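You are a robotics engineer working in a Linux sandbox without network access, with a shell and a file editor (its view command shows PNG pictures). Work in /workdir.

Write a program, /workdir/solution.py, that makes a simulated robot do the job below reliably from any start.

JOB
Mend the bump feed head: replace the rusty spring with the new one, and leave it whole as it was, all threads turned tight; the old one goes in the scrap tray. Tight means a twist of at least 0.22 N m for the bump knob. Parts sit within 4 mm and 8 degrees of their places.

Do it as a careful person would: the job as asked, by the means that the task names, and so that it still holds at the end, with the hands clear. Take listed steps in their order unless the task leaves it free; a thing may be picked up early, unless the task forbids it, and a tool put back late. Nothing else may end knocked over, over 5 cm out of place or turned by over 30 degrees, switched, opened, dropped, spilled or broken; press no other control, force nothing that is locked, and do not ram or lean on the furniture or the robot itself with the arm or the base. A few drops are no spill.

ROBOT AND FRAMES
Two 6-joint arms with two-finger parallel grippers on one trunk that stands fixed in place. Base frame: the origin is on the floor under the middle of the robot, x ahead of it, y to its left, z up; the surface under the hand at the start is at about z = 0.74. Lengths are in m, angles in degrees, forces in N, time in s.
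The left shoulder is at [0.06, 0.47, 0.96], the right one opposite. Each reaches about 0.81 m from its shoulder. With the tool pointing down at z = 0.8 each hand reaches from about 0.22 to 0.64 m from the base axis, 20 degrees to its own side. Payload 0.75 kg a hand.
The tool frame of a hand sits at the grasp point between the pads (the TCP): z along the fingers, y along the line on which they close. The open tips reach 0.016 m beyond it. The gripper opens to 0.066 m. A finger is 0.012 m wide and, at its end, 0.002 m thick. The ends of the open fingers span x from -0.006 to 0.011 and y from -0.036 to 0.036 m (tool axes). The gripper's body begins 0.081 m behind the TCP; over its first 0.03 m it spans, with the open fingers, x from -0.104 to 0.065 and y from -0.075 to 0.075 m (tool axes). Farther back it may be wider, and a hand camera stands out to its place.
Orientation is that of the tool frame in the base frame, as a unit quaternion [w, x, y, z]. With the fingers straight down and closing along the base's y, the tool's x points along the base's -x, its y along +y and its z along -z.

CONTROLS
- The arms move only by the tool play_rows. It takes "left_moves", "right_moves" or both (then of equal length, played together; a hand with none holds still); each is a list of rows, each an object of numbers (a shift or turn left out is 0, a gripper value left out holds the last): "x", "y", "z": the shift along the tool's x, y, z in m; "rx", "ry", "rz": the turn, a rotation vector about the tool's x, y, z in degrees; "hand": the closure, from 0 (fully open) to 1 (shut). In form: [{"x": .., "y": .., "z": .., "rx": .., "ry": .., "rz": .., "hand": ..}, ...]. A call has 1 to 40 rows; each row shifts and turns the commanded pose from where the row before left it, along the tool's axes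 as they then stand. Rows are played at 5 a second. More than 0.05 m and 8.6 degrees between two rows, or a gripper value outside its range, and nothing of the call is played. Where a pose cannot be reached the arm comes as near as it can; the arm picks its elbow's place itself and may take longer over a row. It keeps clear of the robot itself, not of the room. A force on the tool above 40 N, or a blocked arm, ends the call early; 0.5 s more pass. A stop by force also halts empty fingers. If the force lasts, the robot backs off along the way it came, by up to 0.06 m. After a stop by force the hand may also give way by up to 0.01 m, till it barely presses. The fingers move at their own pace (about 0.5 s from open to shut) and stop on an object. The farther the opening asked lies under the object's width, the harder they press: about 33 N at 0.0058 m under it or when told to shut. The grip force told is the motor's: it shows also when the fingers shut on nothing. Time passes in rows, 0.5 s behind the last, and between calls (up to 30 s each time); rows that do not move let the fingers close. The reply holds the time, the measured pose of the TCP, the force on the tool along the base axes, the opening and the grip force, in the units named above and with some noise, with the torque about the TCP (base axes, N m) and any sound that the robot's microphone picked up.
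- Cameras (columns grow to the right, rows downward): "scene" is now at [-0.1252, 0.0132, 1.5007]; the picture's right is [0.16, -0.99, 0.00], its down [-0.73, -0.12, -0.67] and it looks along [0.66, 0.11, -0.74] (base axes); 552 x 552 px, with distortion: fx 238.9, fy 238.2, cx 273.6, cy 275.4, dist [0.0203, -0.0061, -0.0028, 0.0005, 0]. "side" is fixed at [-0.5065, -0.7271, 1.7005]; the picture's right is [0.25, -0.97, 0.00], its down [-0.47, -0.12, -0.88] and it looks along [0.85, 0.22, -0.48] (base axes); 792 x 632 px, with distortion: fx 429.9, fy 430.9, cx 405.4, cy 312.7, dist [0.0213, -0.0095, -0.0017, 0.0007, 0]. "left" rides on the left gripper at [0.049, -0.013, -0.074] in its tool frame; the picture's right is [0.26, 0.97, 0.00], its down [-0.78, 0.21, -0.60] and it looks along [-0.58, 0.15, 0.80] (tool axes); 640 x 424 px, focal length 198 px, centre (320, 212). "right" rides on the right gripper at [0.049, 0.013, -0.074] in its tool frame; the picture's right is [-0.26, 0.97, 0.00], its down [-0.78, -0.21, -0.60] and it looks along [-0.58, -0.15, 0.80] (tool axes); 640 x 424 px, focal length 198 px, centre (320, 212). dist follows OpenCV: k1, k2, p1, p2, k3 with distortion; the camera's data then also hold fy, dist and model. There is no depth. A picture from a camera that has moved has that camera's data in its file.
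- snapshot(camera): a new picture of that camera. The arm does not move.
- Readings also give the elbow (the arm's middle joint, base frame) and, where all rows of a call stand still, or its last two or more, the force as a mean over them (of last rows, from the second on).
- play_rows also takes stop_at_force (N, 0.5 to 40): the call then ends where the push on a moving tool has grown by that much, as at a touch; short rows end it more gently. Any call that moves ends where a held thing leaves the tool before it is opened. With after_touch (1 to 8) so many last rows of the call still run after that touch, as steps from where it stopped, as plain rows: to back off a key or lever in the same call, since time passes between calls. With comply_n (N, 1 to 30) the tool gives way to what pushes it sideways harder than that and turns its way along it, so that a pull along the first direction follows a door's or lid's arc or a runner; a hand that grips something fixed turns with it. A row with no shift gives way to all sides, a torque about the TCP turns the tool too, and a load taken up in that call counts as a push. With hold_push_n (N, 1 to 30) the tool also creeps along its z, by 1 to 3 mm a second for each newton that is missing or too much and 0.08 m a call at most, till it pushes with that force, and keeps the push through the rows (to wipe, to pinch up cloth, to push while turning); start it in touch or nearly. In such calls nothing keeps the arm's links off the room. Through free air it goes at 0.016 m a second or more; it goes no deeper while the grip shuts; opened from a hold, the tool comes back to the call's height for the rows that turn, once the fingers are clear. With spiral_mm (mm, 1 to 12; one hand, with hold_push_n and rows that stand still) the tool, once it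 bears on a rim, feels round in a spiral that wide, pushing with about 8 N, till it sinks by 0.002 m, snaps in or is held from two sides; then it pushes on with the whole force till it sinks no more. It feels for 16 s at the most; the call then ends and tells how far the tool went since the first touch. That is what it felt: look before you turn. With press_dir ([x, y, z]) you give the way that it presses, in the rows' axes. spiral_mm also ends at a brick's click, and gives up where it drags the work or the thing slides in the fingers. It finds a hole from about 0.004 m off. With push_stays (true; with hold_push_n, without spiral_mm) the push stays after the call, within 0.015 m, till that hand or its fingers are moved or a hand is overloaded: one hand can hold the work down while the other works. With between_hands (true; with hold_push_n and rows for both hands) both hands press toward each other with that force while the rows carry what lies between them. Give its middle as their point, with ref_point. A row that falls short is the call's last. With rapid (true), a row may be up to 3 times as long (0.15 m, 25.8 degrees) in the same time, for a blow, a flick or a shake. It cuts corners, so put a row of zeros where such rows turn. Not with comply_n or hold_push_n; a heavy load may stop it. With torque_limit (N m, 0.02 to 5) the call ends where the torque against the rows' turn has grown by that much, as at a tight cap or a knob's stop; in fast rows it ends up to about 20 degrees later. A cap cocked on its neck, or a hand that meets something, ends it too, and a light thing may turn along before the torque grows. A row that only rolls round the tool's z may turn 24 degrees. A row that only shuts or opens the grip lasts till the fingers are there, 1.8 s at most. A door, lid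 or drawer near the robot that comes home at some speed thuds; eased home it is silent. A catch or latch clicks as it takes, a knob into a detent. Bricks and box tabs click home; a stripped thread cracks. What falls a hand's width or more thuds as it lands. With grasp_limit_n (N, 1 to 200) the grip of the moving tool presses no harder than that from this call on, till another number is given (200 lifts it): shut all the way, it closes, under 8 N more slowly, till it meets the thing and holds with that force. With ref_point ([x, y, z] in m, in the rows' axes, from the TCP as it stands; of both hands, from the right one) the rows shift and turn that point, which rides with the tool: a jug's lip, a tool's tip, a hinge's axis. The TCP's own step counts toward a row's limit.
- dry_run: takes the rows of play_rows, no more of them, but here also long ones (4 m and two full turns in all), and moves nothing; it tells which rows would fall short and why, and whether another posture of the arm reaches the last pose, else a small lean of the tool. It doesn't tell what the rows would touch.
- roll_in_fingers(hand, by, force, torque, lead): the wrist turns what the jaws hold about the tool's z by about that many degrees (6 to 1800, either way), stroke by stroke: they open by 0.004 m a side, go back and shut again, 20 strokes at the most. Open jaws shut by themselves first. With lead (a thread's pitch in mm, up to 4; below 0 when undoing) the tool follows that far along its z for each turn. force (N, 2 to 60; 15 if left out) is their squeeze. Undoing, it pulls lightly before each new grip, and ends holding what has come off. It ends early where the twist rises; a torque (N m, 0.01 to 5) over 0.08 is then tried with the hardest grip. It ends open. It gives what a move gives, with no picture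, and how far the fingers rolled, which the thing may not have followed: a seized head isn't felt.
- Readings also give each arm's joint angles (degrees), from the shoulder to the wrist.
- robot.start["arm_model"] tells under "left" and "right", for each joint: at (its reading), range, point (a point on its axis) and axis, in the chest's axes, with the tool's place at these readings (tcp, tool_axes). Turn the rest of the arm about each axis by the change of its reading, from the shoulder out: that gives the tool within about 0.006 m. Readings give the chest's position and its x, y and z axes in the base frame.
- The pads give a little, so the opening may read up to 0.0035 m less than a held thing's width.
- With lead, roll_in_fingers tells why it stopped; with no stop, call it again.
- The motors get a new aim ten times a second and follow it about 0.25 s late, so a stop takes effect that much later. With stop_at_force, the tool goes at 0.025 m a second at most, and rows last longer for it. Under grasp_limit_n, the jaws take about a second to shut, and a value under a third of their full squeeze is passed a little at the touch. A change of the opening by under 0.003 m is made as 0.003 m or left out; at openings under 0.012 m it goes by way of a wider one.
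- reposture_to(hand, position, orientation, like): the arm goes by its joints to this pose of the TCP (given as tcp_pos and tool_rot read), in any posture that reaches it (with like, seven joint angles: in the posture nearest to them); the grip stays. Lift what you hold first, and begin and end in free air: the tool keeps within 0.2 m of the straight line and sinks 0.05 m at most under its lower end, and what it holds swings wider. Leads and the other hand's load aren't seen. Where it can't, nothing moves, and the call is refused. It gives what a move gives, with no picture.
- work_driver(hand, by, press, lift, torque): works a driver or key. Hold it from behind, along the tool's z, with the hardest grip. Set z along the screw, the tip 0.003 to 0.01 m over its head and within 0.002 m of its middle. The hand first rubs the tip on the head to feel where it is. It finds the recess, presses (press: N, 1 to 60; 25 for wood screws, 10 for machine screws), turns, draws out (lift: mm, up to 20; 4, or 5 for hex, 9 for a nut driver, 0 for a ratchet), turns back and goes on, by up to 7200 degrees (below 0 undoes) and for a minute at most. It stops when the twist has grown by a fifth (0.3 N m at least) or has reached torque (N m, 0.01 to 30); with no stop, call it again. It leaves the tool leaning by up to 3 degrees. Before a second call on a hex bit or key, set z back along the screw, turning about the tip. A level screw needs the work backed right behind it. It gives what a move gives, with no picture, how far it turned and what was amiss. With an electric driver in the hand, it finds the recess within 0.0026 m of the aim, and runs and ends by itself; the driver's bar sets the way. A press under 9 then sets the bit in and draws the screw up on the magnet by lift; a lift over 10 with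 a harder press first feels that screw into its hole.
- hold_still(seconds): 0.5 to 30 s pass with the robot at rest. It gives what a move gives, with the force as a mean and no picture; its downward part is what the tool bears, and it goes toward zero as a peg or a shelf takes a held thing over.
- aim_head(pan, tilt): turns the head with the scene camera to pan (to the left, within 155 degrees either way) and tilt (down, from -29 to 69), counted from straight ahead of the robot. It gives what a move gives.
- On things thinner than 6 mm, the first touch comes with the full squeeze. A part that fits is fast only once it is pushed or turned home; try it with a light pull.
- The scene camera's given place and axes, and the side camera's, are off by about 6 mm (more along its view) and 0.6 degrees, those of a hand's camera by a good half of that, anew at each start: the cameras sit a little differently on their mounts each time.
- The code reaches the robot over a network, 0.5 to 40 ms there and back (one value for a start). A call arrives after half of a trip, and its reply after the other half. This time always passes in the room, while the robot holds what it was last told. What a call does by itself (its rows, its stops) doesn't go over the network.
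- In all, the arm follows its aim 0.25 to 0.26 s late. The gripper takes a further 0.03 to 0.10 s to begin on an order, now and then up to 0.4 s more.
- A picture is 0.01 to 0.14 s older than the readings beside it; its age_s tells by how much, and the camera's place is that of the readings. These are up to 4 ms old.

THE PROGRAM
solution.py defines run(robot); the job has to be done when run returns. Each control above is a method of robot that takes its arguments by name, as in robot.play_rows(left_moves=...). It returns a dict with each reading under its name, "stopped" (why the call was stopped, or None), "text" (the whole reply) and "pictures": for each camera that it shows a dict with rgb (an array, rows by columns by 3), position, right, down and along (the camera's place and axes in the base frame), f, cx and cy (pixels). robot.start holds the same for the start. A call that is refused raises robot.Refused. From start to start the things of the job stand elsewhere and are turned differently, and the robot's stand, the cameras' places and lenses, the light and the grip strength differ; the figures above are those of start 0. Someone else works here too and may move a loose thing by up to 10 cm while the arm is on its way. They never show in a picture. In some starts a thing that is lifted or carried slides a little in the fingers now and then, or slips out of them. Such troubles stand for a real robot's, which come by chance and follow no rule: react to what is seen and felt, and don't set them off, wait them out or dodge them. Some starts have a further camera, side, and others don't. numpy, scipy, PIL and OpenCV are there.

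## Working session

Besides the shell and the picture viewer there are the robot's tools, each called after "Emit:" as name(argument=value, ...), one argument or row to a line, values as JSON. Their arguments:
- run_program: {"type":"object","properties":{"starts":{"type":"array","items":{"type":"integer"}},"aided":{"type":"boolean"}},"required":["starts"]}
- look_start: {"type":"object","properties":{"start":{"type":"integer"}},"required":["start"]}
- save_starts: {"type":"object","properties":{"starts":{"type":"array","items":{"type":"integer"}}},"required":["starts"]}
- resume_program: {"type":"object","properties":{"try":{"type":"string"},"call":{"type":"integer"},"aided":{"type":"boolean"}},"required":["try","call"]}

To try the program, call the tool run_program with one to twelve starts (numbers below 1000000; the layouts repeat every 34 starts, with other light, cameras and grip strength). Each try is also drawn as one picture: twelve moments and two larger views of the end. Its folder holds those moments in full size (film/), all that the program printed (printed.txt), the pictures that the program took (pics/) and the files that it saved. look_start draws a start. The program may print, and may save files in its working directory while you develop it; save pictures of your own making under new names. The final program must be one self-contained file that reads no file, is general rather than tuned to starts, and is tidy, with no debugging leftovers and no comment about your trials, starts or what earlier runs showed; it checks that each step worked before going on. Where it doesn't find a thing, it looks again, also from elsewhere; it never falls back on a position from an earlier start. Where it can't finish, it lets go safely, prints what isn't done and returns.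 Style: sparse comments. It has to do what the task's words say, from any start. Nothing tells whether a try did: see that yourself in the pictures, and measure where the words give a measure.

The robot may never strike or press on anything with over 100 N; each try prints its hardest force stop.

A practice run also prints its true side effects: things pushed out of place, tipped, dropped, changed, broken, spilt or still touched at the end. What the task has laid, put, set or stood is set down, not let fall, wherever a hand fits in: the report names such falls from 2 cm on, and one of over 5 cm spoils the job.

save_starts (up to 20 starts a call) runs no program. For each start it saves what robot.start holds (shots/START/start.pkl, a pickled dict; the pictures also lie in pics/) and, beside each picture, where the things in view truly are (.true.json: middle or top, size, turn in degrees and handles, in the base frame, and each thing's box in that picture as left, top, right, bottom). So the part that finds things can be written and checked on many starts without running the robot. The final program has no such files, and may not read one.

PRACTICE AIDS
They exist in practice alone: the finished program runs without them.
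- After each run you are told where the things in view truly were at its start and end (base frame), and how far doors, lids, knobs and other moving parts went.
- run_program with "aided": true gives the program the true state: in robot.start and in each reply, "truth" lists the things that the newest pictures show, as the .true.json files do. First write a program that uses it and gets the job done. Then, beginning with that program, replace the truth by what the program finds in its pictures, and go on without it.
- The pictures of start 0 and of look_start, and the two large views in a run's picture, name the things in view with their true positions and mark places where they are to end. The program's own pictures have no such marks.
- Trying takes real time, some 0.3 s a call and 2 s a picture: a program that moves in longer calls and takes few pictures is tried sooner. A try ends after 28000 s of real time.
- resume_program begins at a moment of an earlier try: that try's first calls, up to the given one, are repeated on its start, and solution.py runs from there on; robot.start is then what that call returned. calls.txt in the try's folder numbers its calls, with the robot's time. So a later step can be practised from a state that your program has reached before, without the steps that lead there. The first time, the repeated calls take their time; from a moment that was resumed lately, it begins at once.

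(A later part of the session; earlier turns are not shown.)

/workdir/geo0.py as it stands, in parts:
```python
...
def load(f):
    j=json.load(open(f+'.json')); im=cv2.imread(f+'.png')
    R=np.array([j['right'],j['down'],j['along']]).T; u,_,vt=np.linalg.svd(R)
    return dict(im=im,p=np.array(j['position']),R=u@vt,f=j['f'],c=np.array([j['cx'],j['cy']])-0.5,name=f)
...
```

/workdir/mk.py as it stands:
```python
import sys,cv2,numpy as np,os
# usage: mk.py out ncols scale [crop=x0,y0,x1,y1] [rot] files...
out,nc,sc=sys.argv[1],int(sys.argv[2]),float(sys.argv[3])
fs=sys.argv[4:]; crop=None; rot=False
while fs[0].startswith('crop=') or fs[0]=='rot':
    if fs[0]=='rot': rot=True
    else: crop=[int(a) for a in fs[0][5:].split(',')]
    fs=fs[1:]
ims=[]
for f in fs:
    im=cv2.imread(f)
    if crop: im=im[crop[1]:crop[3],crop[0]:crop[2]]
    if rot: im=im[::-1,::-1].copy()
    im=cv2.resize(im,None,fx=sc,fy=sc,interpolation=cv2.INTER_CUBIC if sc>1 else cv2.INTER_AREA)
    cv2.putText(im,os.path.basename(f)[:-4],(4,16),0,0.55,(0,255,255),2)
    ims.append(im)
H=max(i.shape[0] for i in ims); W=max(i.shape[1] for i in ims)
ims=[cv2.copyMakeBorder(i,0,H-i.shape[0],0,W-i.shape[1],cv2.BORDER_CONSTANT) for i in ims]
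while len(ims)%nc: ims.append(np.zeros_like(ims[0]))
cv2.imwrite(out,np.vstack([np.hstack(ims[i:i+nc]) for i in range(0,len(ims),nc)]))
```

```bash
cd /workdir && python3 - <<'E'
import glob,cv2,json,numpy as np
heads={134:(.37,.13),135:(.37,.23),136:(.42,.08),137:(.37,.18),138:(.47,.08),139:(.37,.08),140:(.47,.13),141:(.42,.23),142:(.42,.18),143:(.42,.13),144:(.42,.03),145:(.42,.08)}
trays={134:(.39,-.12),135:(.314,.037),136:(.44,-.17),137:(.39,-.07),138:(.495,-.05),139:(.39,-.17),140:(.49,-.12),141:(.44,-.02),142:(.44,-.07),143:(.347,-.063),144:(.44,-.22),145:(.44,-.17)}
def crop(f,p,half):
    im=cv2.imread(f); j=json.load(open(f[:-4]+'.json'))
    d=np.array(p)-j['position']; z=d@j['along']
    u,v=j['cx']+j['f']*(d@j['right'])/z, j['cy']+j['f']*(d@j['down'])/z
    h=int(np.clip(half*j['f']/z,40,170))
    c=cv2.getRectSubPix(im,(2*h,2*h),(float(u),float(v)))
    return cv2.resize(c,(210,210),interpolation=cv2.INTER_AREA)
for name,ss in (('a',range(134,140)),('b',range(140,146))):
    rows=[]
    for s in ss:
        fs=sorted(glob.glob(f'runs/032_start{s}/pics/*.png'))
        row=[crop(fs[i],[*heads[s],.80],.075) for i in (-23,-18,-13,-8,-3)]+[crop(fs[-1],[*trays[s],.75],.09)]
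        cv2.putText(row[0],str(s),(4,16),0,.55,(0,255,255),2)
        rows.append(np.hstack(row))
    cv2.imwrite(f'v/end_{name}.png',np.vstack(rows))
E
```

```text
(no output)
```

View /workdir/v/end_a.png

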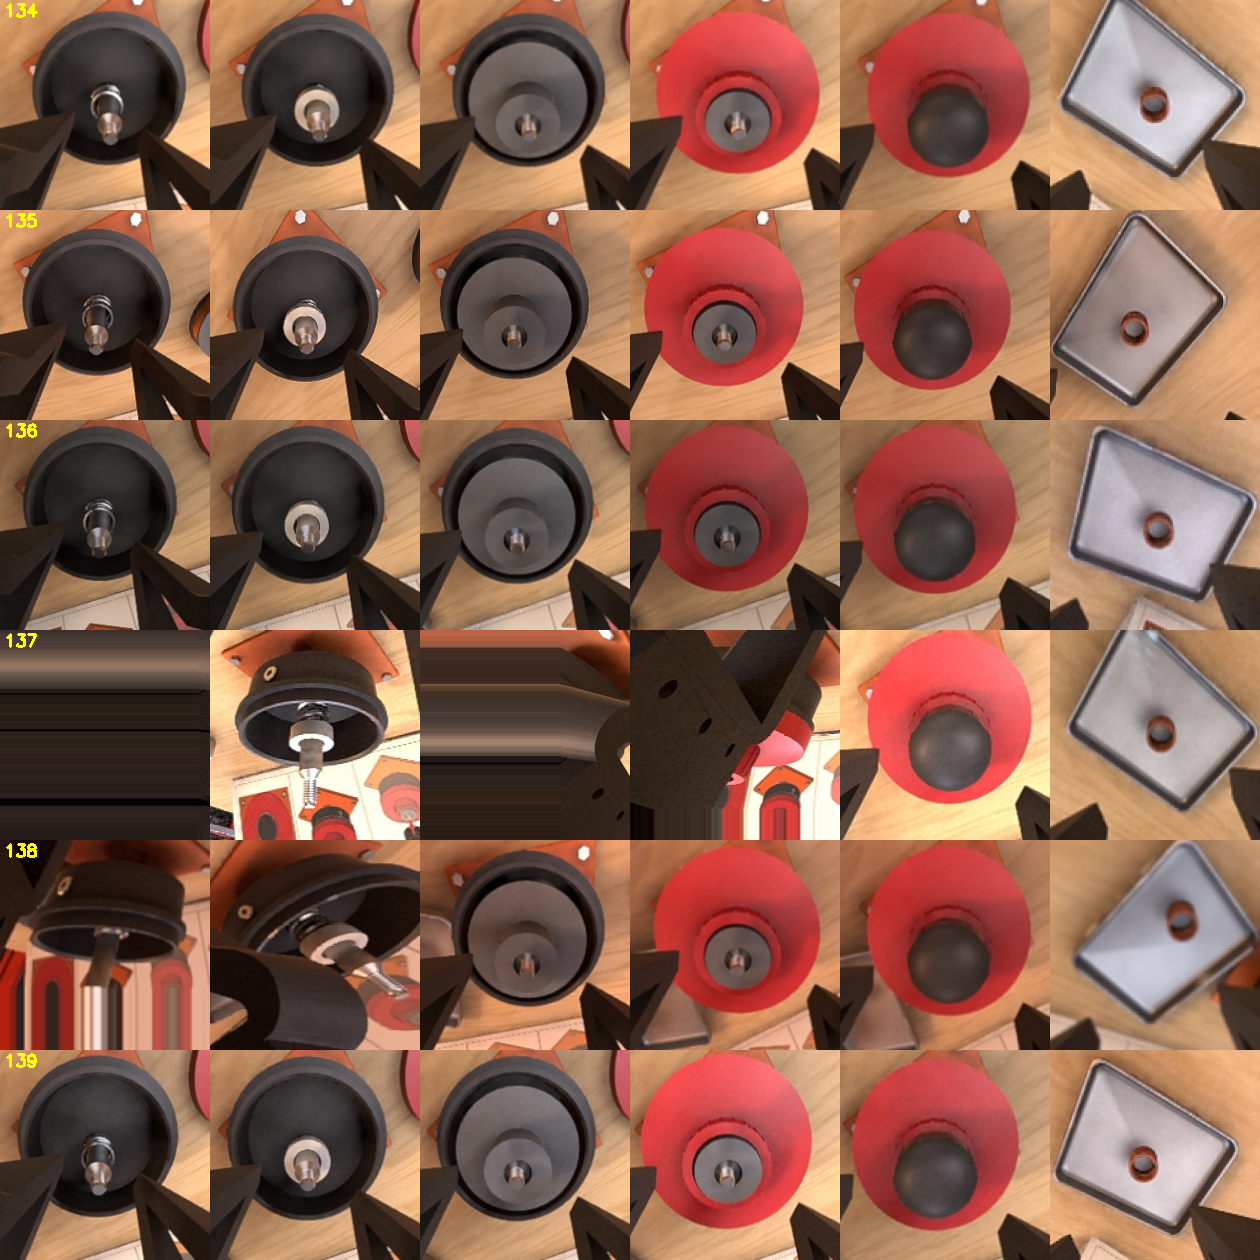

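View /workdir/v/end_b.png

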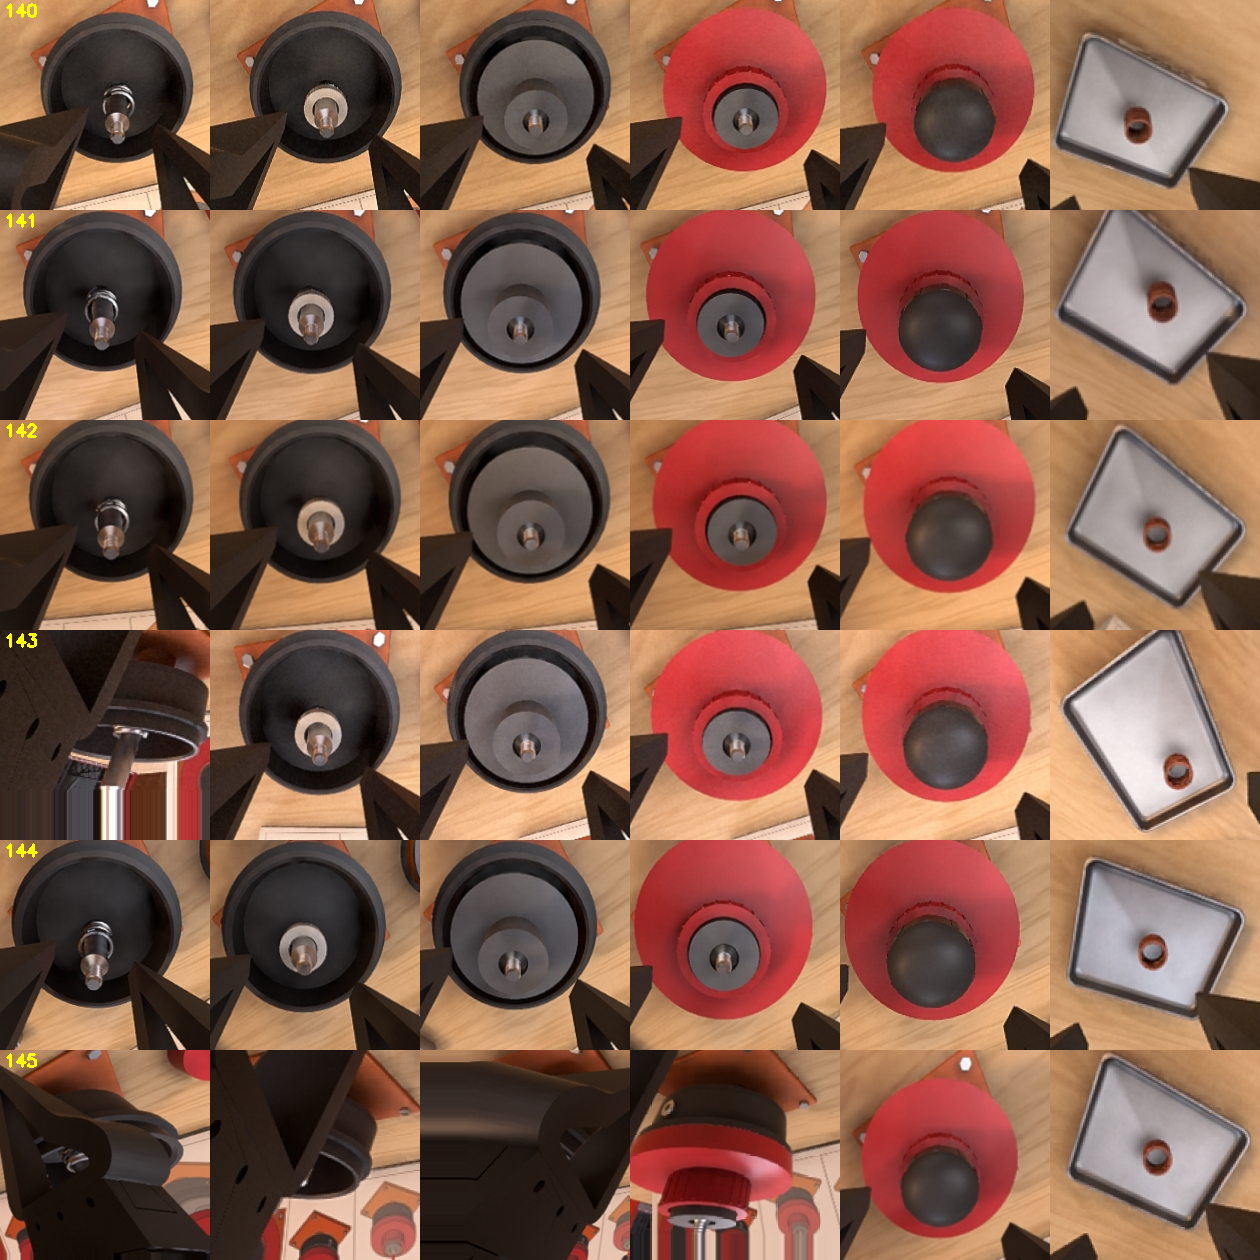

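```bash
cd /workdir && for s in 137 138 143 145; do python3 mk.py v/x$s.png 6 0.36 $(ls runs/032_start$s/pics/*.png | tail -n 31 | head -n 29); done
```

```text
(no output)
```

View /workdir/v/x137.png

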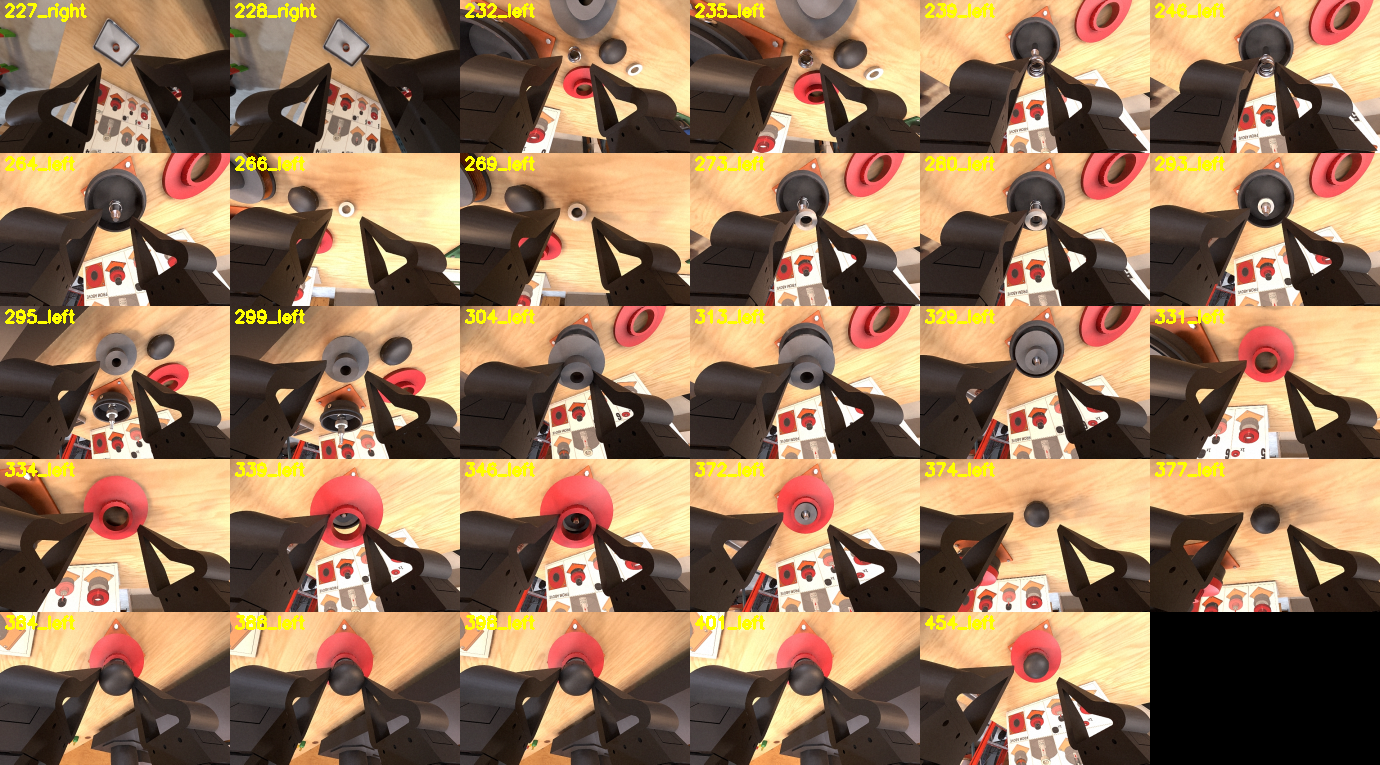

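View /workdir/v/x138.png

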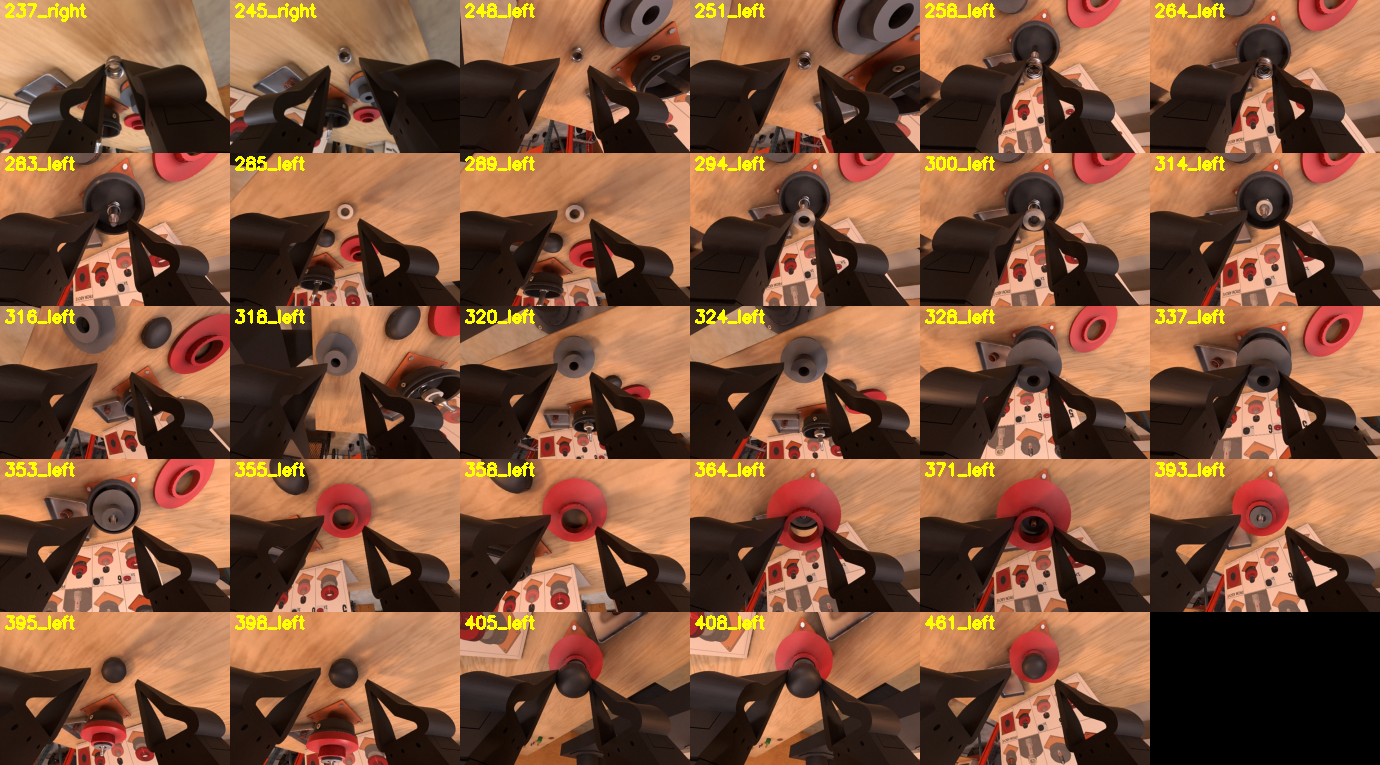

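View /workdir/v/x143.png

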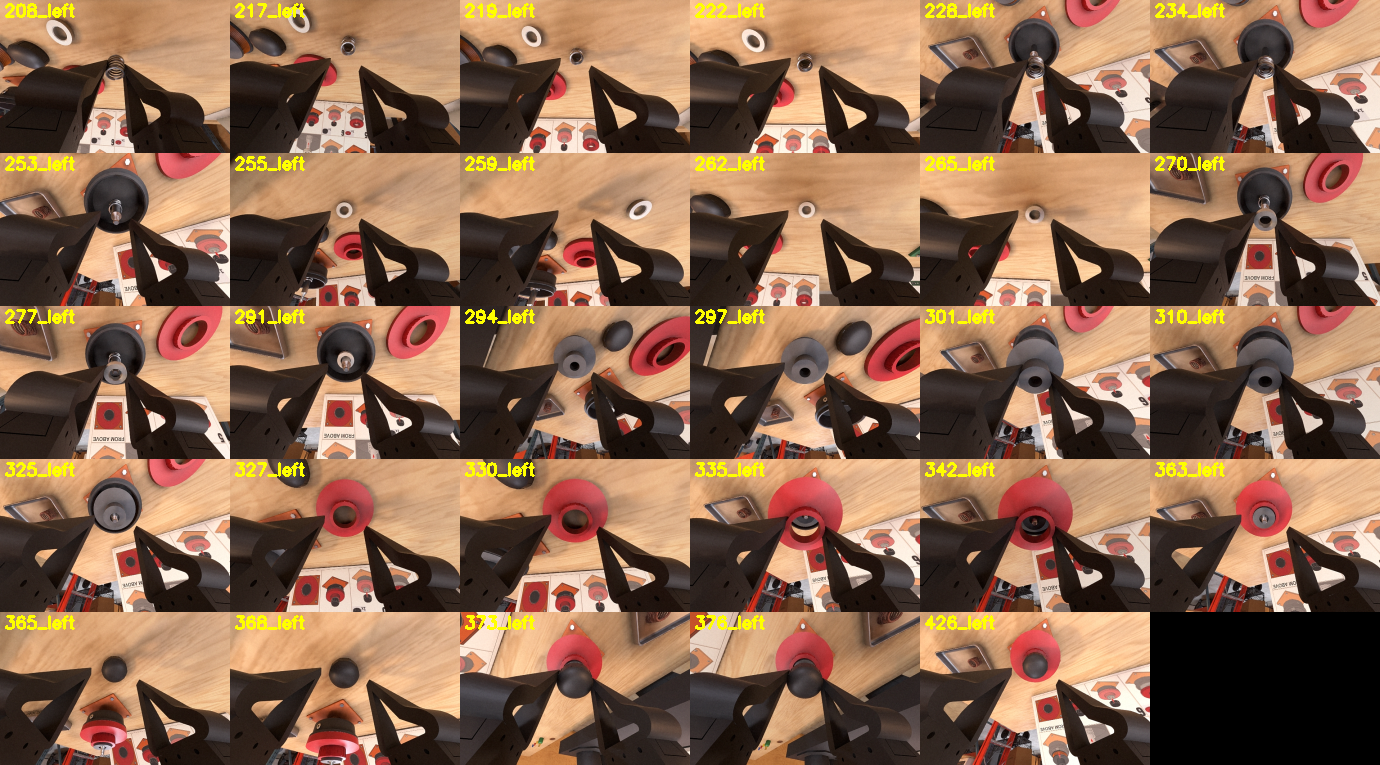

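View /workdir/v/x145.png

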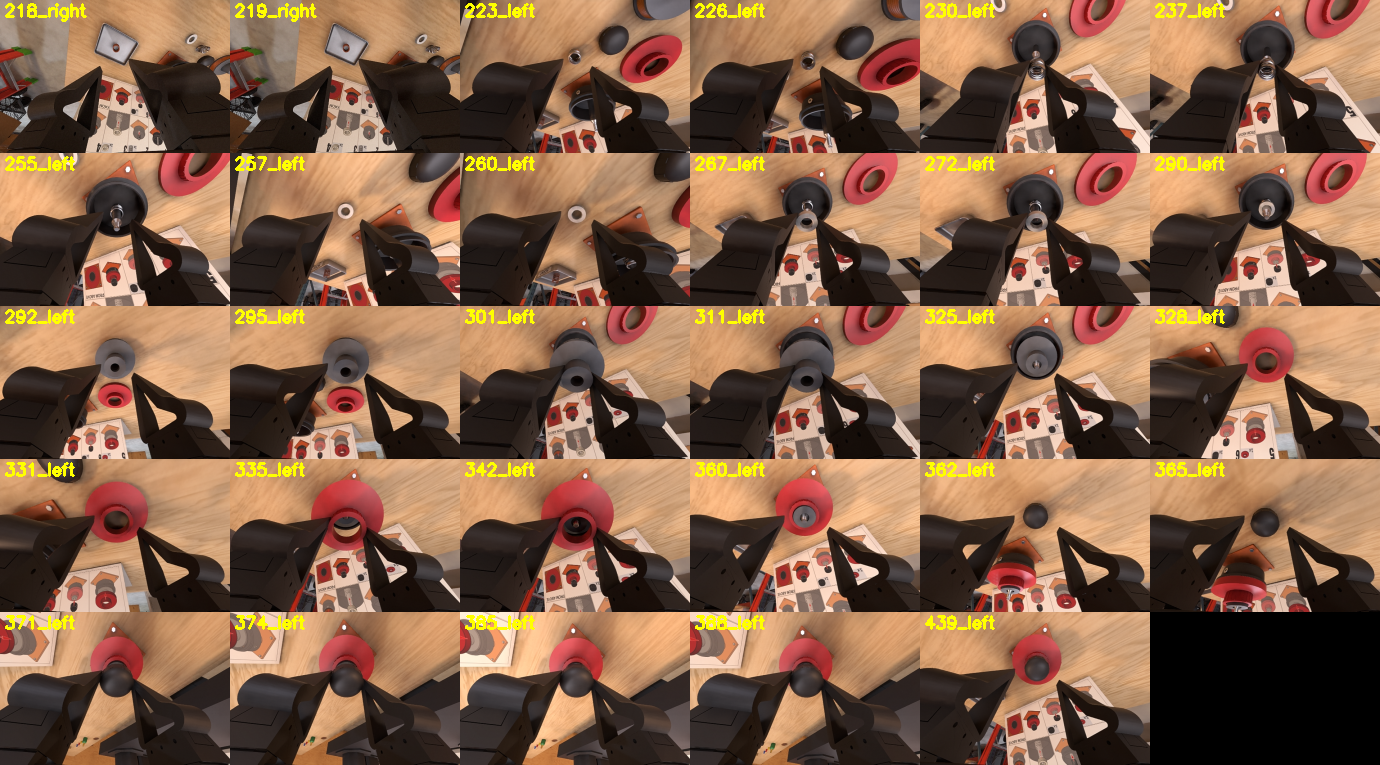

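Emit:
run_program(
  starts=[146,147,182,149,150,151,152,153,154,155,156],
)

```text
start 146: the program ran to its end; ended at 548 s after 399 calls; force stops 0; side effects: none; picture: runs/033_start146/film.png
truly, at the start (base frame, m): new spring middle [0.3, 0.032, 0.753], turned 86.0 degrees; wound spool middle [0.37, 0.18, 0.805], turned -90.0 degrees; head cover middle [0.37, 0.18, 0.812], turned -90.0 degrees; bump knob middle [0.37, 0.18, 0.841], turned -90.0 degrees; scrap tray top [0.39, -0.07, 0.744], turned -90.0 degrees; scrap tray middle [0.39, -0.07, 0.751], turned -90.0 degrees; leaflet middle [0.609, 0.211, 0.873], turned -105.0 degrees
truly, at the end (base frame, m): new spring middle [0.369, 0.18, 0.787], turned 105.0 degrees; head cover middle [0.37, 0.18, 0.812], turned -94.0 degrees; bump knob middle [0.37, 0.18, 0.841], turned 115.0 degrees; rusty spring middle [0.378, -0.056, 0.757], turned -23.0 degrees; scrap tray top [0.39, -0.07, 0.744], turned -90.0 degrees; leaflet middle [0.609, 0.211, 0.873], turned -105.0 degrees; scrap tray middle [0.39, -0.07, 0.751], turned -90.0 degrees
The head is mended.

start 147: the program ran to its end; ended at 527 s after 389 calls; force stops 0; side effects: none; picture: runs/033_start147/film.png
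truly, at the start (base frame, m): new spring middle [0.283, 0.009, 0.753], turned 71.0 degrees; head cover middle [0.37, 0.13, 0.812], turned -90.0 degrees; bump knob middle [0.37, 0.13, 0.841], turned -90.0 degrees; scrap tray top [0.39, -0.12, 0.744], turned -90.0 degrees; scrap tray middle [0.39, -0.12, 0.751], turned -90.0 degrees; leaflet middle [0.632, 0.191, 0.873], turned -78.0 degrees
truly, at the end (base frame, m): head cover middle [0.37, 0.13, 0.812], turned -88.0 degrees; bump knob middle [0.37, 0.13, 0.841], turned 124.0 degrees; rusty spring middle [0.397, -0.115, 0.757], turned -96.0 degrees; scrap tray top [0.39, -0.12, 0.744], turned -90.0 degrees; scrap tray middle [0.39, -0.12, 0.751], turned -90.0 degrees; hose coupler middle [0.22, 0.725, 0.765], turned -90.0 degrees; nozzle cap middle [0.295, 0.75, 0.748], turned -90.0 degrees; leaflet middle [0.632, 0.191, 0.873], turned -78.0 degrees
The head is mended.

start 182: the program ran to its end; ended at 536 s after 404 calls; force stops 0; side effects: none; picture: runs/033_start182/film.png
truly, at the start (base frame, m): new spring middle [0.386, -0.008, 0.753], turned 170.0 degrees; wound spool middle [0.37, 0.13, 0.805], turned -90.0 degrees; head cover middle [0.37, 0.13, 0.812], turned -90.0 degrees; bump knob middle [0.37, 0.13, 0.841], turned -90.0 degrees; scrap tray top [0.39, -0.12, 0.744], turned -90.0 degrees; scrap tray middle [0.39, -0.12, 0.751], turned -90.0 degrees; leaflet middle [0.591, 0.231, 0.873], turned -90.0 degrees
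truly, at the end (base frame, m): new spring middle [0.37, 0.131, 0.787], turned -172.0 degrees; head cover middle [0.37, 0.13, 0.812], turned -88.0 degrees; bump knob middle [0.37, 0.13, 0.841], turned 111.0 degrees; rusty spring middle [0.394, -0.118, 0.757], turned -122.0 degrees; scrap tray top [0.39, -0.12, 0.744], turned -90.0 degrees; leaflet middle [0.591, 0.231, 0.873], turned -90.0 degrees; scrap tray middle [0.39, -0.12, 0.751], turned -90.0 degrees; hose coupler middle [0.22, 0.725, 0.765], turned -90.0 degrees; nozzle cap middle [0.295, 0.75, 0.748], turned -90.0 degrees
The head is mended.

start 149: the program ran to its end; ended at 550 s after 408 calls; force stops 0; side effects: none; picture: runs/033_start149/film.png
truly, at the start (base frame, m): new spring middle [0.402, -0.008, 0.753], turned 157.0 degrees; wound spool middle [0.37, 0.13, 0.805], turned -90.0 degrees; head cover middle [0.37, 0.13, 0.812], turned -90.0 degrees; bump knob middle [0.37, 0.13, 0.841], turned -90.0 degrees; scrap tray top [0.39, -0.12, 0.744], turned -90.0 degrees; scrap tray middle [0.39, -0.12, 0.751], turned -90.0 degrees; leaflet middle [0.587, 0.225, 0.873], turned -86.0 degrees
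truly, at the end (base frame, m): new spring middle [0.369, 0.129, 0.787], turned 176.0 degrees; head cover middle [0.37, 0.13, 0.812], turned -89.0 degrees; bump knob middle [0.37, 0.13, 0.841], turned 104.0 degrees; rusty spring middle [0.392, -0.117, 0.757], turned -118.0 degrees; scrap tray top [0.39, -0.12, 0.744], turned -90.0 degrees; scrap tray middle [0.39, -0.12, 0.751], turned -90.0 degrees; leaflet middle [0.587, 0.225, 0.873], turned -86.0 degrees; hose coupler middle [0.22, 0.725, 0.765], turned -90.0 degrees; nozzle cap middle [0.295, 0.75, 0.748], turned -90.0 degrees
The head is mended.

start 150: the program ran to its end; ended at 558 s after 411 calls; force stops 0; side effects: none; picture: runs/033_start150/film.png
truly, at the start (base frame, m): new spring middle [0.322, -0.182, 0.753], turned 151.0 degrees; wound spool middle [0.42, 0.08, 0.805], turned -90.0 degrees; head cover middle [0.42, 0.08, 0.812], turned -90.0 degrees; bump knob middle [0.42, 0.08, 0.841], turned -90.0 degrees; scrap tray top [0.44, -0.17, 0.744], turned -90.0 degrees; scrap tray middle [0.44, -0.17, 0.751], turned -90.0 degrees; leaflet middle [0.652, 0.026, 0.873], turned -90.0 degrees
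truly, at the end (base frame, m): new spring middle [0.42, 0.079, 0.787], turned 162.0 degrees; wound spool middle [0.42, 0.08, 0.805], turned -91.0 degrees; head cover middle [0.42, 0.08, 0.812], turned -90.0 degrees; bump knob middle [0.42, 0.08, 0.841], turned 125.0 degrees; rusty spring middle [0.441, -0.171, 0.757], turned -126.0 degrees; scrap tray top [0.44, -0.17, 0.744], turned -90.0 degrees; scrap tray middle [0.44, -0.17, 0.751], turned -90.0 degrees; hose coupler middle [0.27, 0.675, 0.765], turned -90.0 degrees; nozzle cap middle [0.345, 0.7, 0.748], turned -90.0 degrees
The head is mended.

start 151: the program ran to its end; ended at 584 s after 446 calls; force stops 0; side effects: none; picture: runs/033_start151/film.png
truly, at the start (base frame, m): new spring middle [0.359, -0.034, 0.753], turned -124.0 degrees; wound spool middle [0.42, 0.08, 0.805], turned -90.0 degrees; head cover middle [0.42, 0.08, 0.812], turned -90.0 degrees; bump knob middle [0.42, 0.08, 0.841], turned -90.0 degrees; scrap tray top [0.44, -0.17, 0.744], turned -90.0 degrees; scrap tray middle [0.44, -0.17, 0.751], turned -90.0 degrees; leaflet middle [0.654, 0.131, 0.873], turned -77.0 degrees
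truly, at the end (base frame, m): head cover middle [0.42, 0.08, 0.812], turned -89.0 degrees; bump knob middle [0.42, 0.08, 0.841], turned 119.0 degrees; rusty spring middle [0.444, -0.165, 0.757], turned 134.0 degrees; scrap tray top [0.44, -0.17, 0.744], turned -90.0 degrees; hose coupler middle [0.27, 0.675, 0.765], turned -90.0 degrees; scrap tray middle [0.44, -0.17, 0.751], turned -90.0 degrees; nozzle cap middle [0.345, 0.7, 0.748], turned -90.0 degrees
The head is mended.

start 152: the program ran to its end; ended at 603 s after 443 calls; force stops 0; side effects: none; picture: runs/033_start152/film.png
truly, at the start (base frame, m): new spring middle [0.301, 0.101, 0.753], turned 154.0 degrees; head cover middle [0.42, 0.08, 0.812], turned -90.0 degrees; bump knob middle [0.42, 0.08, 0.841], turned -90.0 degrees; scrap tray top [0.419, -0.066, 0.744], turned -101.0 degrees; scrap tray middle [0.419, -0.066, 0.751], turned -101.0 degrees; leaflet middle [0.669, 0.054, 0.873], turned -74.0 degrees
truly, at the end (base frame, m): new spring middle [0.42, 0.079, 0.787], turned 162.0 degrees; head cover middle [0.42, 0.08, 0.812], turned -90.0 degrees; bump knob middle [0.42, 0.08, 0.841], turned 110.0 degrees; rusty spring middle [0.421, -0.065, 0.757], turned -113.0 degrees; scrap tray top [0.419, -0.066, 0.744], turned -101.0 degrees; hose coupler middle [0.27, 0.675, 0.765], turned -90.0 degrees; nozzle cap middle [0.345, 0.7, 0.748], turned -90.0 degrees; scrap tray middle [0.419, -0.066, 0.751], turned -101.0 degrees
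The head is mended.

start 153: the program ran to its end; ended at 532 s after 402 calls; force stops 0; side effects: none; picture: runs/033_start153/film.png
truly, at the start (base frame, m): new spring middle [0.412, -0.018, 0.753], turned 110.0 degrees; wound spool middle [0.37, 0.13, 0.805], turned -90.0 degrees; head cover middle [0.37, 0.13, 0.812], turned -90.0 degrees; bump knob middle [0.37, 0.13, 0.841], turned -90.0 degrees; scrap tray top [0.39, -0.12, 0.744], turned -90.0 degrees; scrap tray middle [0.39, -0.12, 0.751], turned -90.0 degrees; leaflet middle [0.606, 0.063, 0.873], turned -94.0 degrees
truly, at the end (base frame, m): new spring middle [0.37, 0.13, 0.787], turned 119.0 degrees; head cover middle [0.37, 0.13, 0.812], turned -91.0 degrees; bump knob middle [0.37, 0.13, 0.841], turned 118.0 degrees; rusty spring middle [0.393, -0.119, 0.757], turned -114.0 degrees; scrap tray top [0.39, -0.12, 0.744], turned -90.0 degrees; scrap tray middle [0.39, -0.12, 0.751], turned -90.0 degrees; hose coupler middle [0.22, 0.725, 0.765], turned -90.0 degrees
The head is mended.

start 154: the program ran to its end; ended at 523 s after 393 calls; force stops 0; side effects: none; picture: runs/033_start154/film.png
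truly, at the start (base frame, m): new spring middle [0.445, -0.09, 0.753], turned 104.0 degrees; head cover middle [0.47, 0.23, 0.812], turned -90.0 degrees; bump knob middle [0.47, 0.23, 0.841], turned -90.0 degrees; scrap tray top [0.463, 0.117, 0.744], turned -180.0 degrees; scrap tray middle [0.463, 0.117, 0.751], turned -180.0 degrees; leaflet middle [0.674, 0.116, 0.873], turned -93.0 degrees
truly, at the end (base frame, m): new spring middle [0.472, 0.231, 0.787], turned 102.0 degrees; head cover middle [0.47, 0.23, 0.812], turned -90.0 degrees; bump knob middle [0.47, 0.23, 0.841], turned 107.0 degrees; rusty spring middle [0.465, 0.117, 0.757], turned -101.0 degrees; scrap tray top [0.463, 0.117, 0.744], turned -180.0 degrees; scrap tray middle [0.463, 0.117, 0.751], turned -180.0 degrees
The head is mended.

start 155: the program ran to its end; ended at 526 s after 391 calls; force stops 0; side effects: none; picture: runs/033_start155/film.png
truly, at the start (base frame, m): new spring middle [0.376, 0.025, 0.753], turned -117.0 degrees; head cover middle [0.42, 0.13, 0.812], turned -90.0 degrees; bump knob middle [0.42, 0.13, 0.841], turned -90.0 degrees; scrap tray top [0.44, -0.12, 0.744], turned -90.0 degrees; scrap tray middle [0.44, -0.12, 0.751], turned -90.0 degrees; leaflet middle [0.687, 0.101, 0.873], turned -96.0 degrees
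truly, at the end (base frame, m): new spring middle [0.421, 0.128, 0.787], turned -106.0 degrees; head cover middle [0.42, 0.13, 0.812], turned -90.0 degrees; bump knob middle [0.42, 0.13, 0.841], turned 112.0 degrees; rusty spring middle [0.442, -0.12, 0.757], turned -97.0 degrees; scrap tray top [0.44, -0.12, 0.744], turned -90.0 degrees; hose coupler middle [0.27, 0.725, 0.765], turned -90.0 degrees; scrap tray middle [0.44, -0.12, 0.751], turned -90.0 degrees; nozzle cap middle [0.345, 0.75, 0.748], turned -90.0 degrees
The head is mended.

start 156: the program ran to its end; ended at 545 s after 415 calls; force stops 0; side effects: none; picture: runs/033_start156/film.png
truly, at the start (base frame, m): new spring middle [0.478, 0.077, 0.753], turned 172.0 degrees; head cover middle [0.47, -0.07, 0.812], turned -90.0 degrees; bump knob middle [0.47, -0.07, 0.841], turned -90.0 degrees; scrap tray top [0.485, -0.201, 0.744], turned 163.0 degrees; scrap tray middle [0.485, -0.201, 0.751], turned 163.0 degrees
truly, at the end (base frame, m): new spring middle [0.47, -0.07, 0.787], turned 135.0 degrees; wound spool middle [0.47, -0.07, 0.805], turned -91.0 degrees; head cover middle [0.47, -0.07, 0.812], turned -90.0 degrees; bump knob middle [0.47, -0.07, 0.841], turned 117.0 degrees; rusty spring middle [0.484, -0.203, 0.757], turned -102.0 degrees; scrap tray top [0.485, -0.201, 0.744], turned 163.0 degrees; hose coupler middle [0.32, 0.525, 0.765], turned -90.0 degrees; nozzle cap middle [0.395, 0.55, 0.748], turned -90.0 degrees; scrap tray middle [0.485, -0.201, 0.751], turned 163.0 degrees
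The head is mended.
```

Emit:
run_program(
  starts=[157,158,159,160,161,162,163,164,165,166,167],
)

```text
start 157: the program ran to its end; ended at 542 s after 412 calls; force stops 0; side effects: none; picture: runs/034_start157/film.png
truly, at the start (base frame, m): new spring middle [0.456, -0.011, 0.753], turned -20.0 degrees; head cover middle [0.42, 0.13, 0.812], turned -90.0 degrees; bump knob middle [0.42, 0.13, 0.841], turned -90.0 degrees; scrap tray top [0.344, -0.085, 0.744], turned 174.0 degrees; scrap tray middle [0.344, -0.085, 0.751], turned 174.0 degrees; leaflet middle [0.618, 0.027, 0.873], turned -87.0 degrees
truly, at the end (base frame, m): new spring middle [0.421, 0.129, 0.787], turned -12.0 degrees; head cover middle [0.42, 0.13, 0.812], turned -89.0 degrees; bump knob middle [0.42, 0.13, 0.841], turned 117.0 degrees; rusty spring middle [0.347, -0.083, 0.757], turned -114.0 degrees; scrap tray top [0.344, -0.085, 0.744], turned 174.0 degrees; scrap tray middle [0.344, -0.085, 0.751], turned 174.0 degrees; hose coupler middle [0.27, 0.725, 0.765], turned -90.0 degrees; nozzle cap middle [0.345, 0.75, 0.748], turned -90.0 degrees
The head is mended.

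start 158: the program ran to its end; ended at 526 s after 399 calls; force stops 0; side effects: none; picture: runs/034_start158/film.png
truly, at the start (base frame, m): new spring middle [0.458, 0.146, 0.753], turned 60.0 degrees; head cover middle [0.37, 0.08, 0.812], turned -90.0 degrees; bump knob middle [0.37, 0.08, 0.841], turned -90.0 degrees; scrap tray top [0.39, -0.17, 0.744], turned -90.0 degrees; scrap tray middle [0.39, -0.17, 0.751], turned -90.0 degrees; leaflet middle [0.611, 0.122, 0.873], turned -93.0 degrees
truly, at the end (base frame, m): head cover middle [0.37, 0.08, 0.812], turned -88.0 degrees; bump knob middle [0.37, 0.08, 0.841], turned 109.0 degrees; rusty spring middle [0.391, -0.166, 0.757], turned -118.0 degrees; scrap tray top [0.39, -0.17, 0.744], turned -90.0 degrees; scrap tray middle [0.39, -0.17, 0.751], turned -90.0 degrees; hose coupler middle [0.22, 0.675, 0.765], turned -90.0 degrees; nozzle cap middle [0.295, 0.7, 0.748], turned -90.0 degrees
The head is mended.

start 159: the program ran to its end; ended at 520 s after 386 calls; force stops 0; side effects: none; picture: runs/034_start159/film.png
truly, at the start (base frame, m): new spring middle [0.284, -0.014, 0.753], turned 144.0 degrees; head cover middle [0.37, 0.08, 0.812], turned -90.0 degrees; bump knob middle [0.37, 0.08, 0.841], turned -90.0 degrees; scrap tray top [0.39, -0.17, 0.744], turned -90.0 degrees; scrap tray middle [0.39, -0.17, 0.751], turned -90.0 degrees; leaflet middle [0.641, 0.056, 0.873], turned -93.0 degrees
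truly, at the end (base frame, m): new spring middle [0.369, 0.079, 0.787], turned 158.0 degrees; head cover middle [0.37, 0.08, 0.812], turned -90.0 degrees; bump knob middle [0.37, 0.08, 0.841], turned 104.0 degrees; rusty spring middle [0.396, -0.166, 0.757], turned -117.0 degrees; scrap tray top [0.39, -0.17, 0.744], turned -90.0 degrees; scrap tray middle [0.39, -0.17, 0.751], turned -90.0 degrees; hose coupler middle [0.22, 0.675, 0.765], turned -90.0 degrees; nozzle cap middle [0.295, 0.7, 0.748], turned -90.0 degrees
The head is mended.

start 160: the program ran to its end; ended at 527 s after 395 calls; force stops 0; side effects: none; picture: runs/034_start160/film.png
truly, at the start (base frame, m): new spring middle [0.361, 0.075, 0.753], turned 148.0 degrees; head cover middle [0.42, 0.18, 0.812], turned -90.0 degrees; bump knob middle [0.42, 0.18, 0.841], turned -90.0 degrees; scrap tray top [0.44, -0.07, 0.744], turned -90.0 degrees; scrap tray middle [0.44, -0.07, 0.751], turned -90.0 degrees; leaflet middle [0.614, 0.294, 0.873], turned -86.0 degrees
truly, at the end (base frame, m): head cover middle [0.42, 0.18, 0.812], turned -96.0 degrees; bump knob middle [0.42, 0.18, 0.841], turned 115.0 degrees; rusty spring middle [0.442, -0.068, 0.757], turned -124.0 degrees; scrap tray top [0.44, -0.07, 0.744], turned -90.0 degrees; leaflet middle [0.614, 0.294, 0.873], turned -86.0 degrees
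The head is mended.

start 161: the program ran to its end; ended at 496 s after 367 calls; force stops 0; side effects: none; picture: runs/034_start161/film.png
truly, at the start (base frame, m): new spring middle [0.549, -0.176, 0.753], turned -135.0 degrees; head cover middle [0.495, -0.099, 0.812], turned -135.0 degrees; bump knob middle [0.495, -0.099, 0.841], turned -135.0 degrees; scrap tray top [0.352, -0.13, 0.744], turned 134.0 degrees; leaflet middle [0.626, -0.353, 0.873], turned -141.0 degrees; scrap tray middle [0.352, -0.13, 0.751], turned 134.0 degrees
truly, at the end (base frame, m): new spring middle [0.495, -0.097, 0.787], turned 159.0 degrees; wound spool middle [0.495, -0.099, 0.805], turned -135.0 degrees; head cover middle [0.495, -0.099, 0.812], turned -135.0 degrees; bump knob middle [0.495, -0.099, 0.841], turned 69.0 degrees; rusty spring middle [0.354, -0.132, 0.757], turned -126.0 degrees; scrap tray top [0.352, -0.13, 0.744], turned 134.0 degrees; leaflet middle [0.626, -0.353, 0.873], turned -141.0 degrees; scrap tray middle [0.352, -0.13, 0.751], turned 134.0 degrees
The head is mended.

start 162: the program ran to its end; ended at 474 s after 370 calls; force stops 0; side effects: none; picture: runs/034_start162/film.png
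truly, at the start (base frame, m): new spring middle [0.302, 0.173, 0.753], turned 4.0 degrees; head cover middle [0.42, 0.18, 0.812], turned -90.0 degrees; bump knob middle [0.42, 0.18, 0.841], turned -90.0 degrees; scrap tray top [0.432, 0.035, 0.744], turned -47.0 degrees; scrap tray middle [0.432, 0.035, 0.751], turned -47.0 degrees
truly, at the end (base frame, m): new spring middle [0.419, 0.179, 0.787], turned 16.0 degrees; head cover middle [0.42, 0.18, 0.812], turned -91.0 degrees; bump knob middle [0.42, 0.18, 0.841], turned 124.0 degrees; rusty spring middle [0.435, 0.035, 0.757], turned -100.0 degrees; scrap tray top [0.432, 0.035, 0.744], turned -47.0 degrees
The head is mended.

start 163: the program ran to its end; ended at 534 s after 397 calls; force stops 0; side effects: none; picture: runs/034_start163/film.png
truly, at the start (base frame, m): new spring middle [0.49, 0.15, 0.753], turned 130.0 degrees; wound spool middle [0.42, 0.03, 0.805], turned -90.0 degrees; head cover middle [0.42, 0.03, 0.812], turned -90.0 degrees; bump knob middle [0.42, 0.03, 0.841], turned -90.0 degrees; scrap tray top [0.44, -0.22, 0.744], turned -90.0 degrees; scrap tray middle [0.44, -0.22, 0.751], turned -90.0 degrees; leaflet middle [0.695, -0.009, 0.873], turned -95.0 degrees
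truly, at the end (base frame, m): head cover middle [0.42, 0.03, 0.812], turned -89.0 degrees; bump knob middle [0.42, 0.03, 0.841], turned 118.0 degrees; rusty spring middle [0.442, -0.217, 0.757], turned -130.0 degrees; scrap tray top [0.44, -0.22, 0.744], turned -90.0 degrees; hose coupler middle [0.27, 0.625, 0.765], turned -90.0 degrees; scrap tray middle [0.44, -0.22, 0.751], turned -90.0 degrees; nozzle cap middle [0.345, 0.65, 0.748], turned -90.0 degrees
The head is mended.

start 164: the program ran to its end; ended at 530 s after 386 calls; force stops 0; side effects: none; picture: runs/034_start164/film.png
truly, at the start (base frame, m): new spring middle [0.314, 0.018, 0.753], turned -89.0 degrees; head cover middle [0.42, 0.08, 0.812], turned -90.0 degrees; bump knob middle [0.42, 0.08, 0.841], turned -90.0 degrees; scrap tray top [0.44, -0.17, 0.744], turned -90.0 degrees; scrap tray middle [0.44, -0.17, 0.751], turned -90.0 degrees; leaflet middle [0.69, 0.165, 0.873], turned -75.0 degrees
truly, at the end (base frame, m): head cover middle [0.42, 0.08, 0.812], turned -90.0 degrees; bump knob middle [0.42, 0.08, 0.841], turned 124.0 degrees; rusty spring middle [0.441, -0.165, 0.757], turned -131.0 degrees; scrap tray top [0.44, -0.17, 0.744], turned -90.0 degrees; hose coupler middle [0.27, 0.675, 0.765], turned -90.0 degrees; scrap tray middle [0.44, -0.17, 0.751], turned -90.0 degrees; nozzle cap middle [0.345, 0.7, 0.748], turned -90.0 degrees
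The head is mended.

start 165: the program ran to its end; ended at 517 s after 390 calls; force stops 0; side effects: none; picture: runs/034_start165/film.png
truly, at the start (base frame, m): new spring middle [0.35, 0.067, 0.753], turned 26.0 degrees; head cover middle [0.37, 0.18, 0.812], turned -90.0 degrees; bump knob middle [0.37, 0.18, 0.841], turned -90.0 degrees; scrap tray top [0.39, -0.07, 0.744], turned -90.0 degrees; scrap tray middle [0.39, -0.07, 0.751], turned -90.0 degrees; leaflet middle [0.606, 0.147, 0.873], turned -91.0 degrees
truly, at the end (base frame, m): new spring middle [0.369, 0.179, 0.787], turned 37.0 degrees; head cover middle [0.37, 0.18, 0.812], turned -92.0 degrees; bump knob middle [0.37, 0.18, 0.841], turned 116.0 degrees; rusty spring middle [0.392, -0.067, 0.757], turned -125.0 degrees; scrap tray top [0.39, -0.07, 0.744], turned -90.0 degrees; scrap tray middle [0.39, -0.07, 0.751], turned -90.0 degrees; leaflet middle [0.606, 0.147, 0.873], turned -91.0 degrees
The head is mended.

start 166: the program ran to its end; ended at 514 s after 387 calls; force stops 0; side effects: none; picture: runs/034_start166/film.png
truly, at the start (base frame, m): new spring middle [0.287, 0.003, 0.753], turned 34.0 degrees; head cover middle [0.37, 0.13, 0.812], turned -90.0 degrees; bump knob middle [0.37, 0.13, 0.841], turned -90.0 degrees; scrap tray top [0.39, -0.12, 0.744], turned -90.0 degrees; scrap tray middle [0.39, -0.12, 0.751], turned -90.0 degrees; leaflet middle [0.568, 0.011, 0.873], turned -86.0 degrees
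truly, at the end (base frame, m): new spring middle [0.369, 0.131, 0.787], turned 52.0 degrees; head cover middle [0.37, 0.13, 0.812], turned -90.0 degrees; bump knob middle [0.37, 0.13, 0.841], turned 124.0 degrees; rusty spring middle [0.392, -0.114, 0.757], turned -114.0 degrees; scrap tray top [0.39, -0.12, 0.744], turned -90.0 degrees; scrap tray middle [0.39, -0.12, 0.751], turned -90.0 degrees; hose coupler middle [0.22, 0.725, 0.765], turned -90.0 degrees; nozzle cap middle [0.295, 0.75, 0.748], turned -90.0 degrees
The head is mended.

start 167: the program ran to its end; ended at 531 s after 392 calls; force stops 0; side effects: none; picture: runs/034_start167/film.png
truly, at the start (base frame, m): new spring middle [0.529, 0.285, 0.753], turned -131.0 degrees; head cover middle [0.47, 0.18, 0.812], turned -90.0 degrees; bump knob middle [0.47, 0.18, 0.841], turned -90.0 degrees; scrap tray top [0.49, -0.07, 0.744], turned -90.0 degrees; scrap tray middle [0.49, -0.07, 0.751], turned -90.0 degrees; leaflet middle [0.729, 0.284, 0.873], turned -85.0 degrees
truly, at the end (base frame, m): head cover middle [0.47, 0.18, 0.812], turned -90.0 degrees; bump knob middle [0.47, 0.18, 0.841], turned 118.0 degrees; rusty spring middle [0.478, -0.067, 0.757], turned -129.0 degrees; scrap tray top [0.49, -0.07, 0.744], turned -90.0 degrees
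The head is mended.
```

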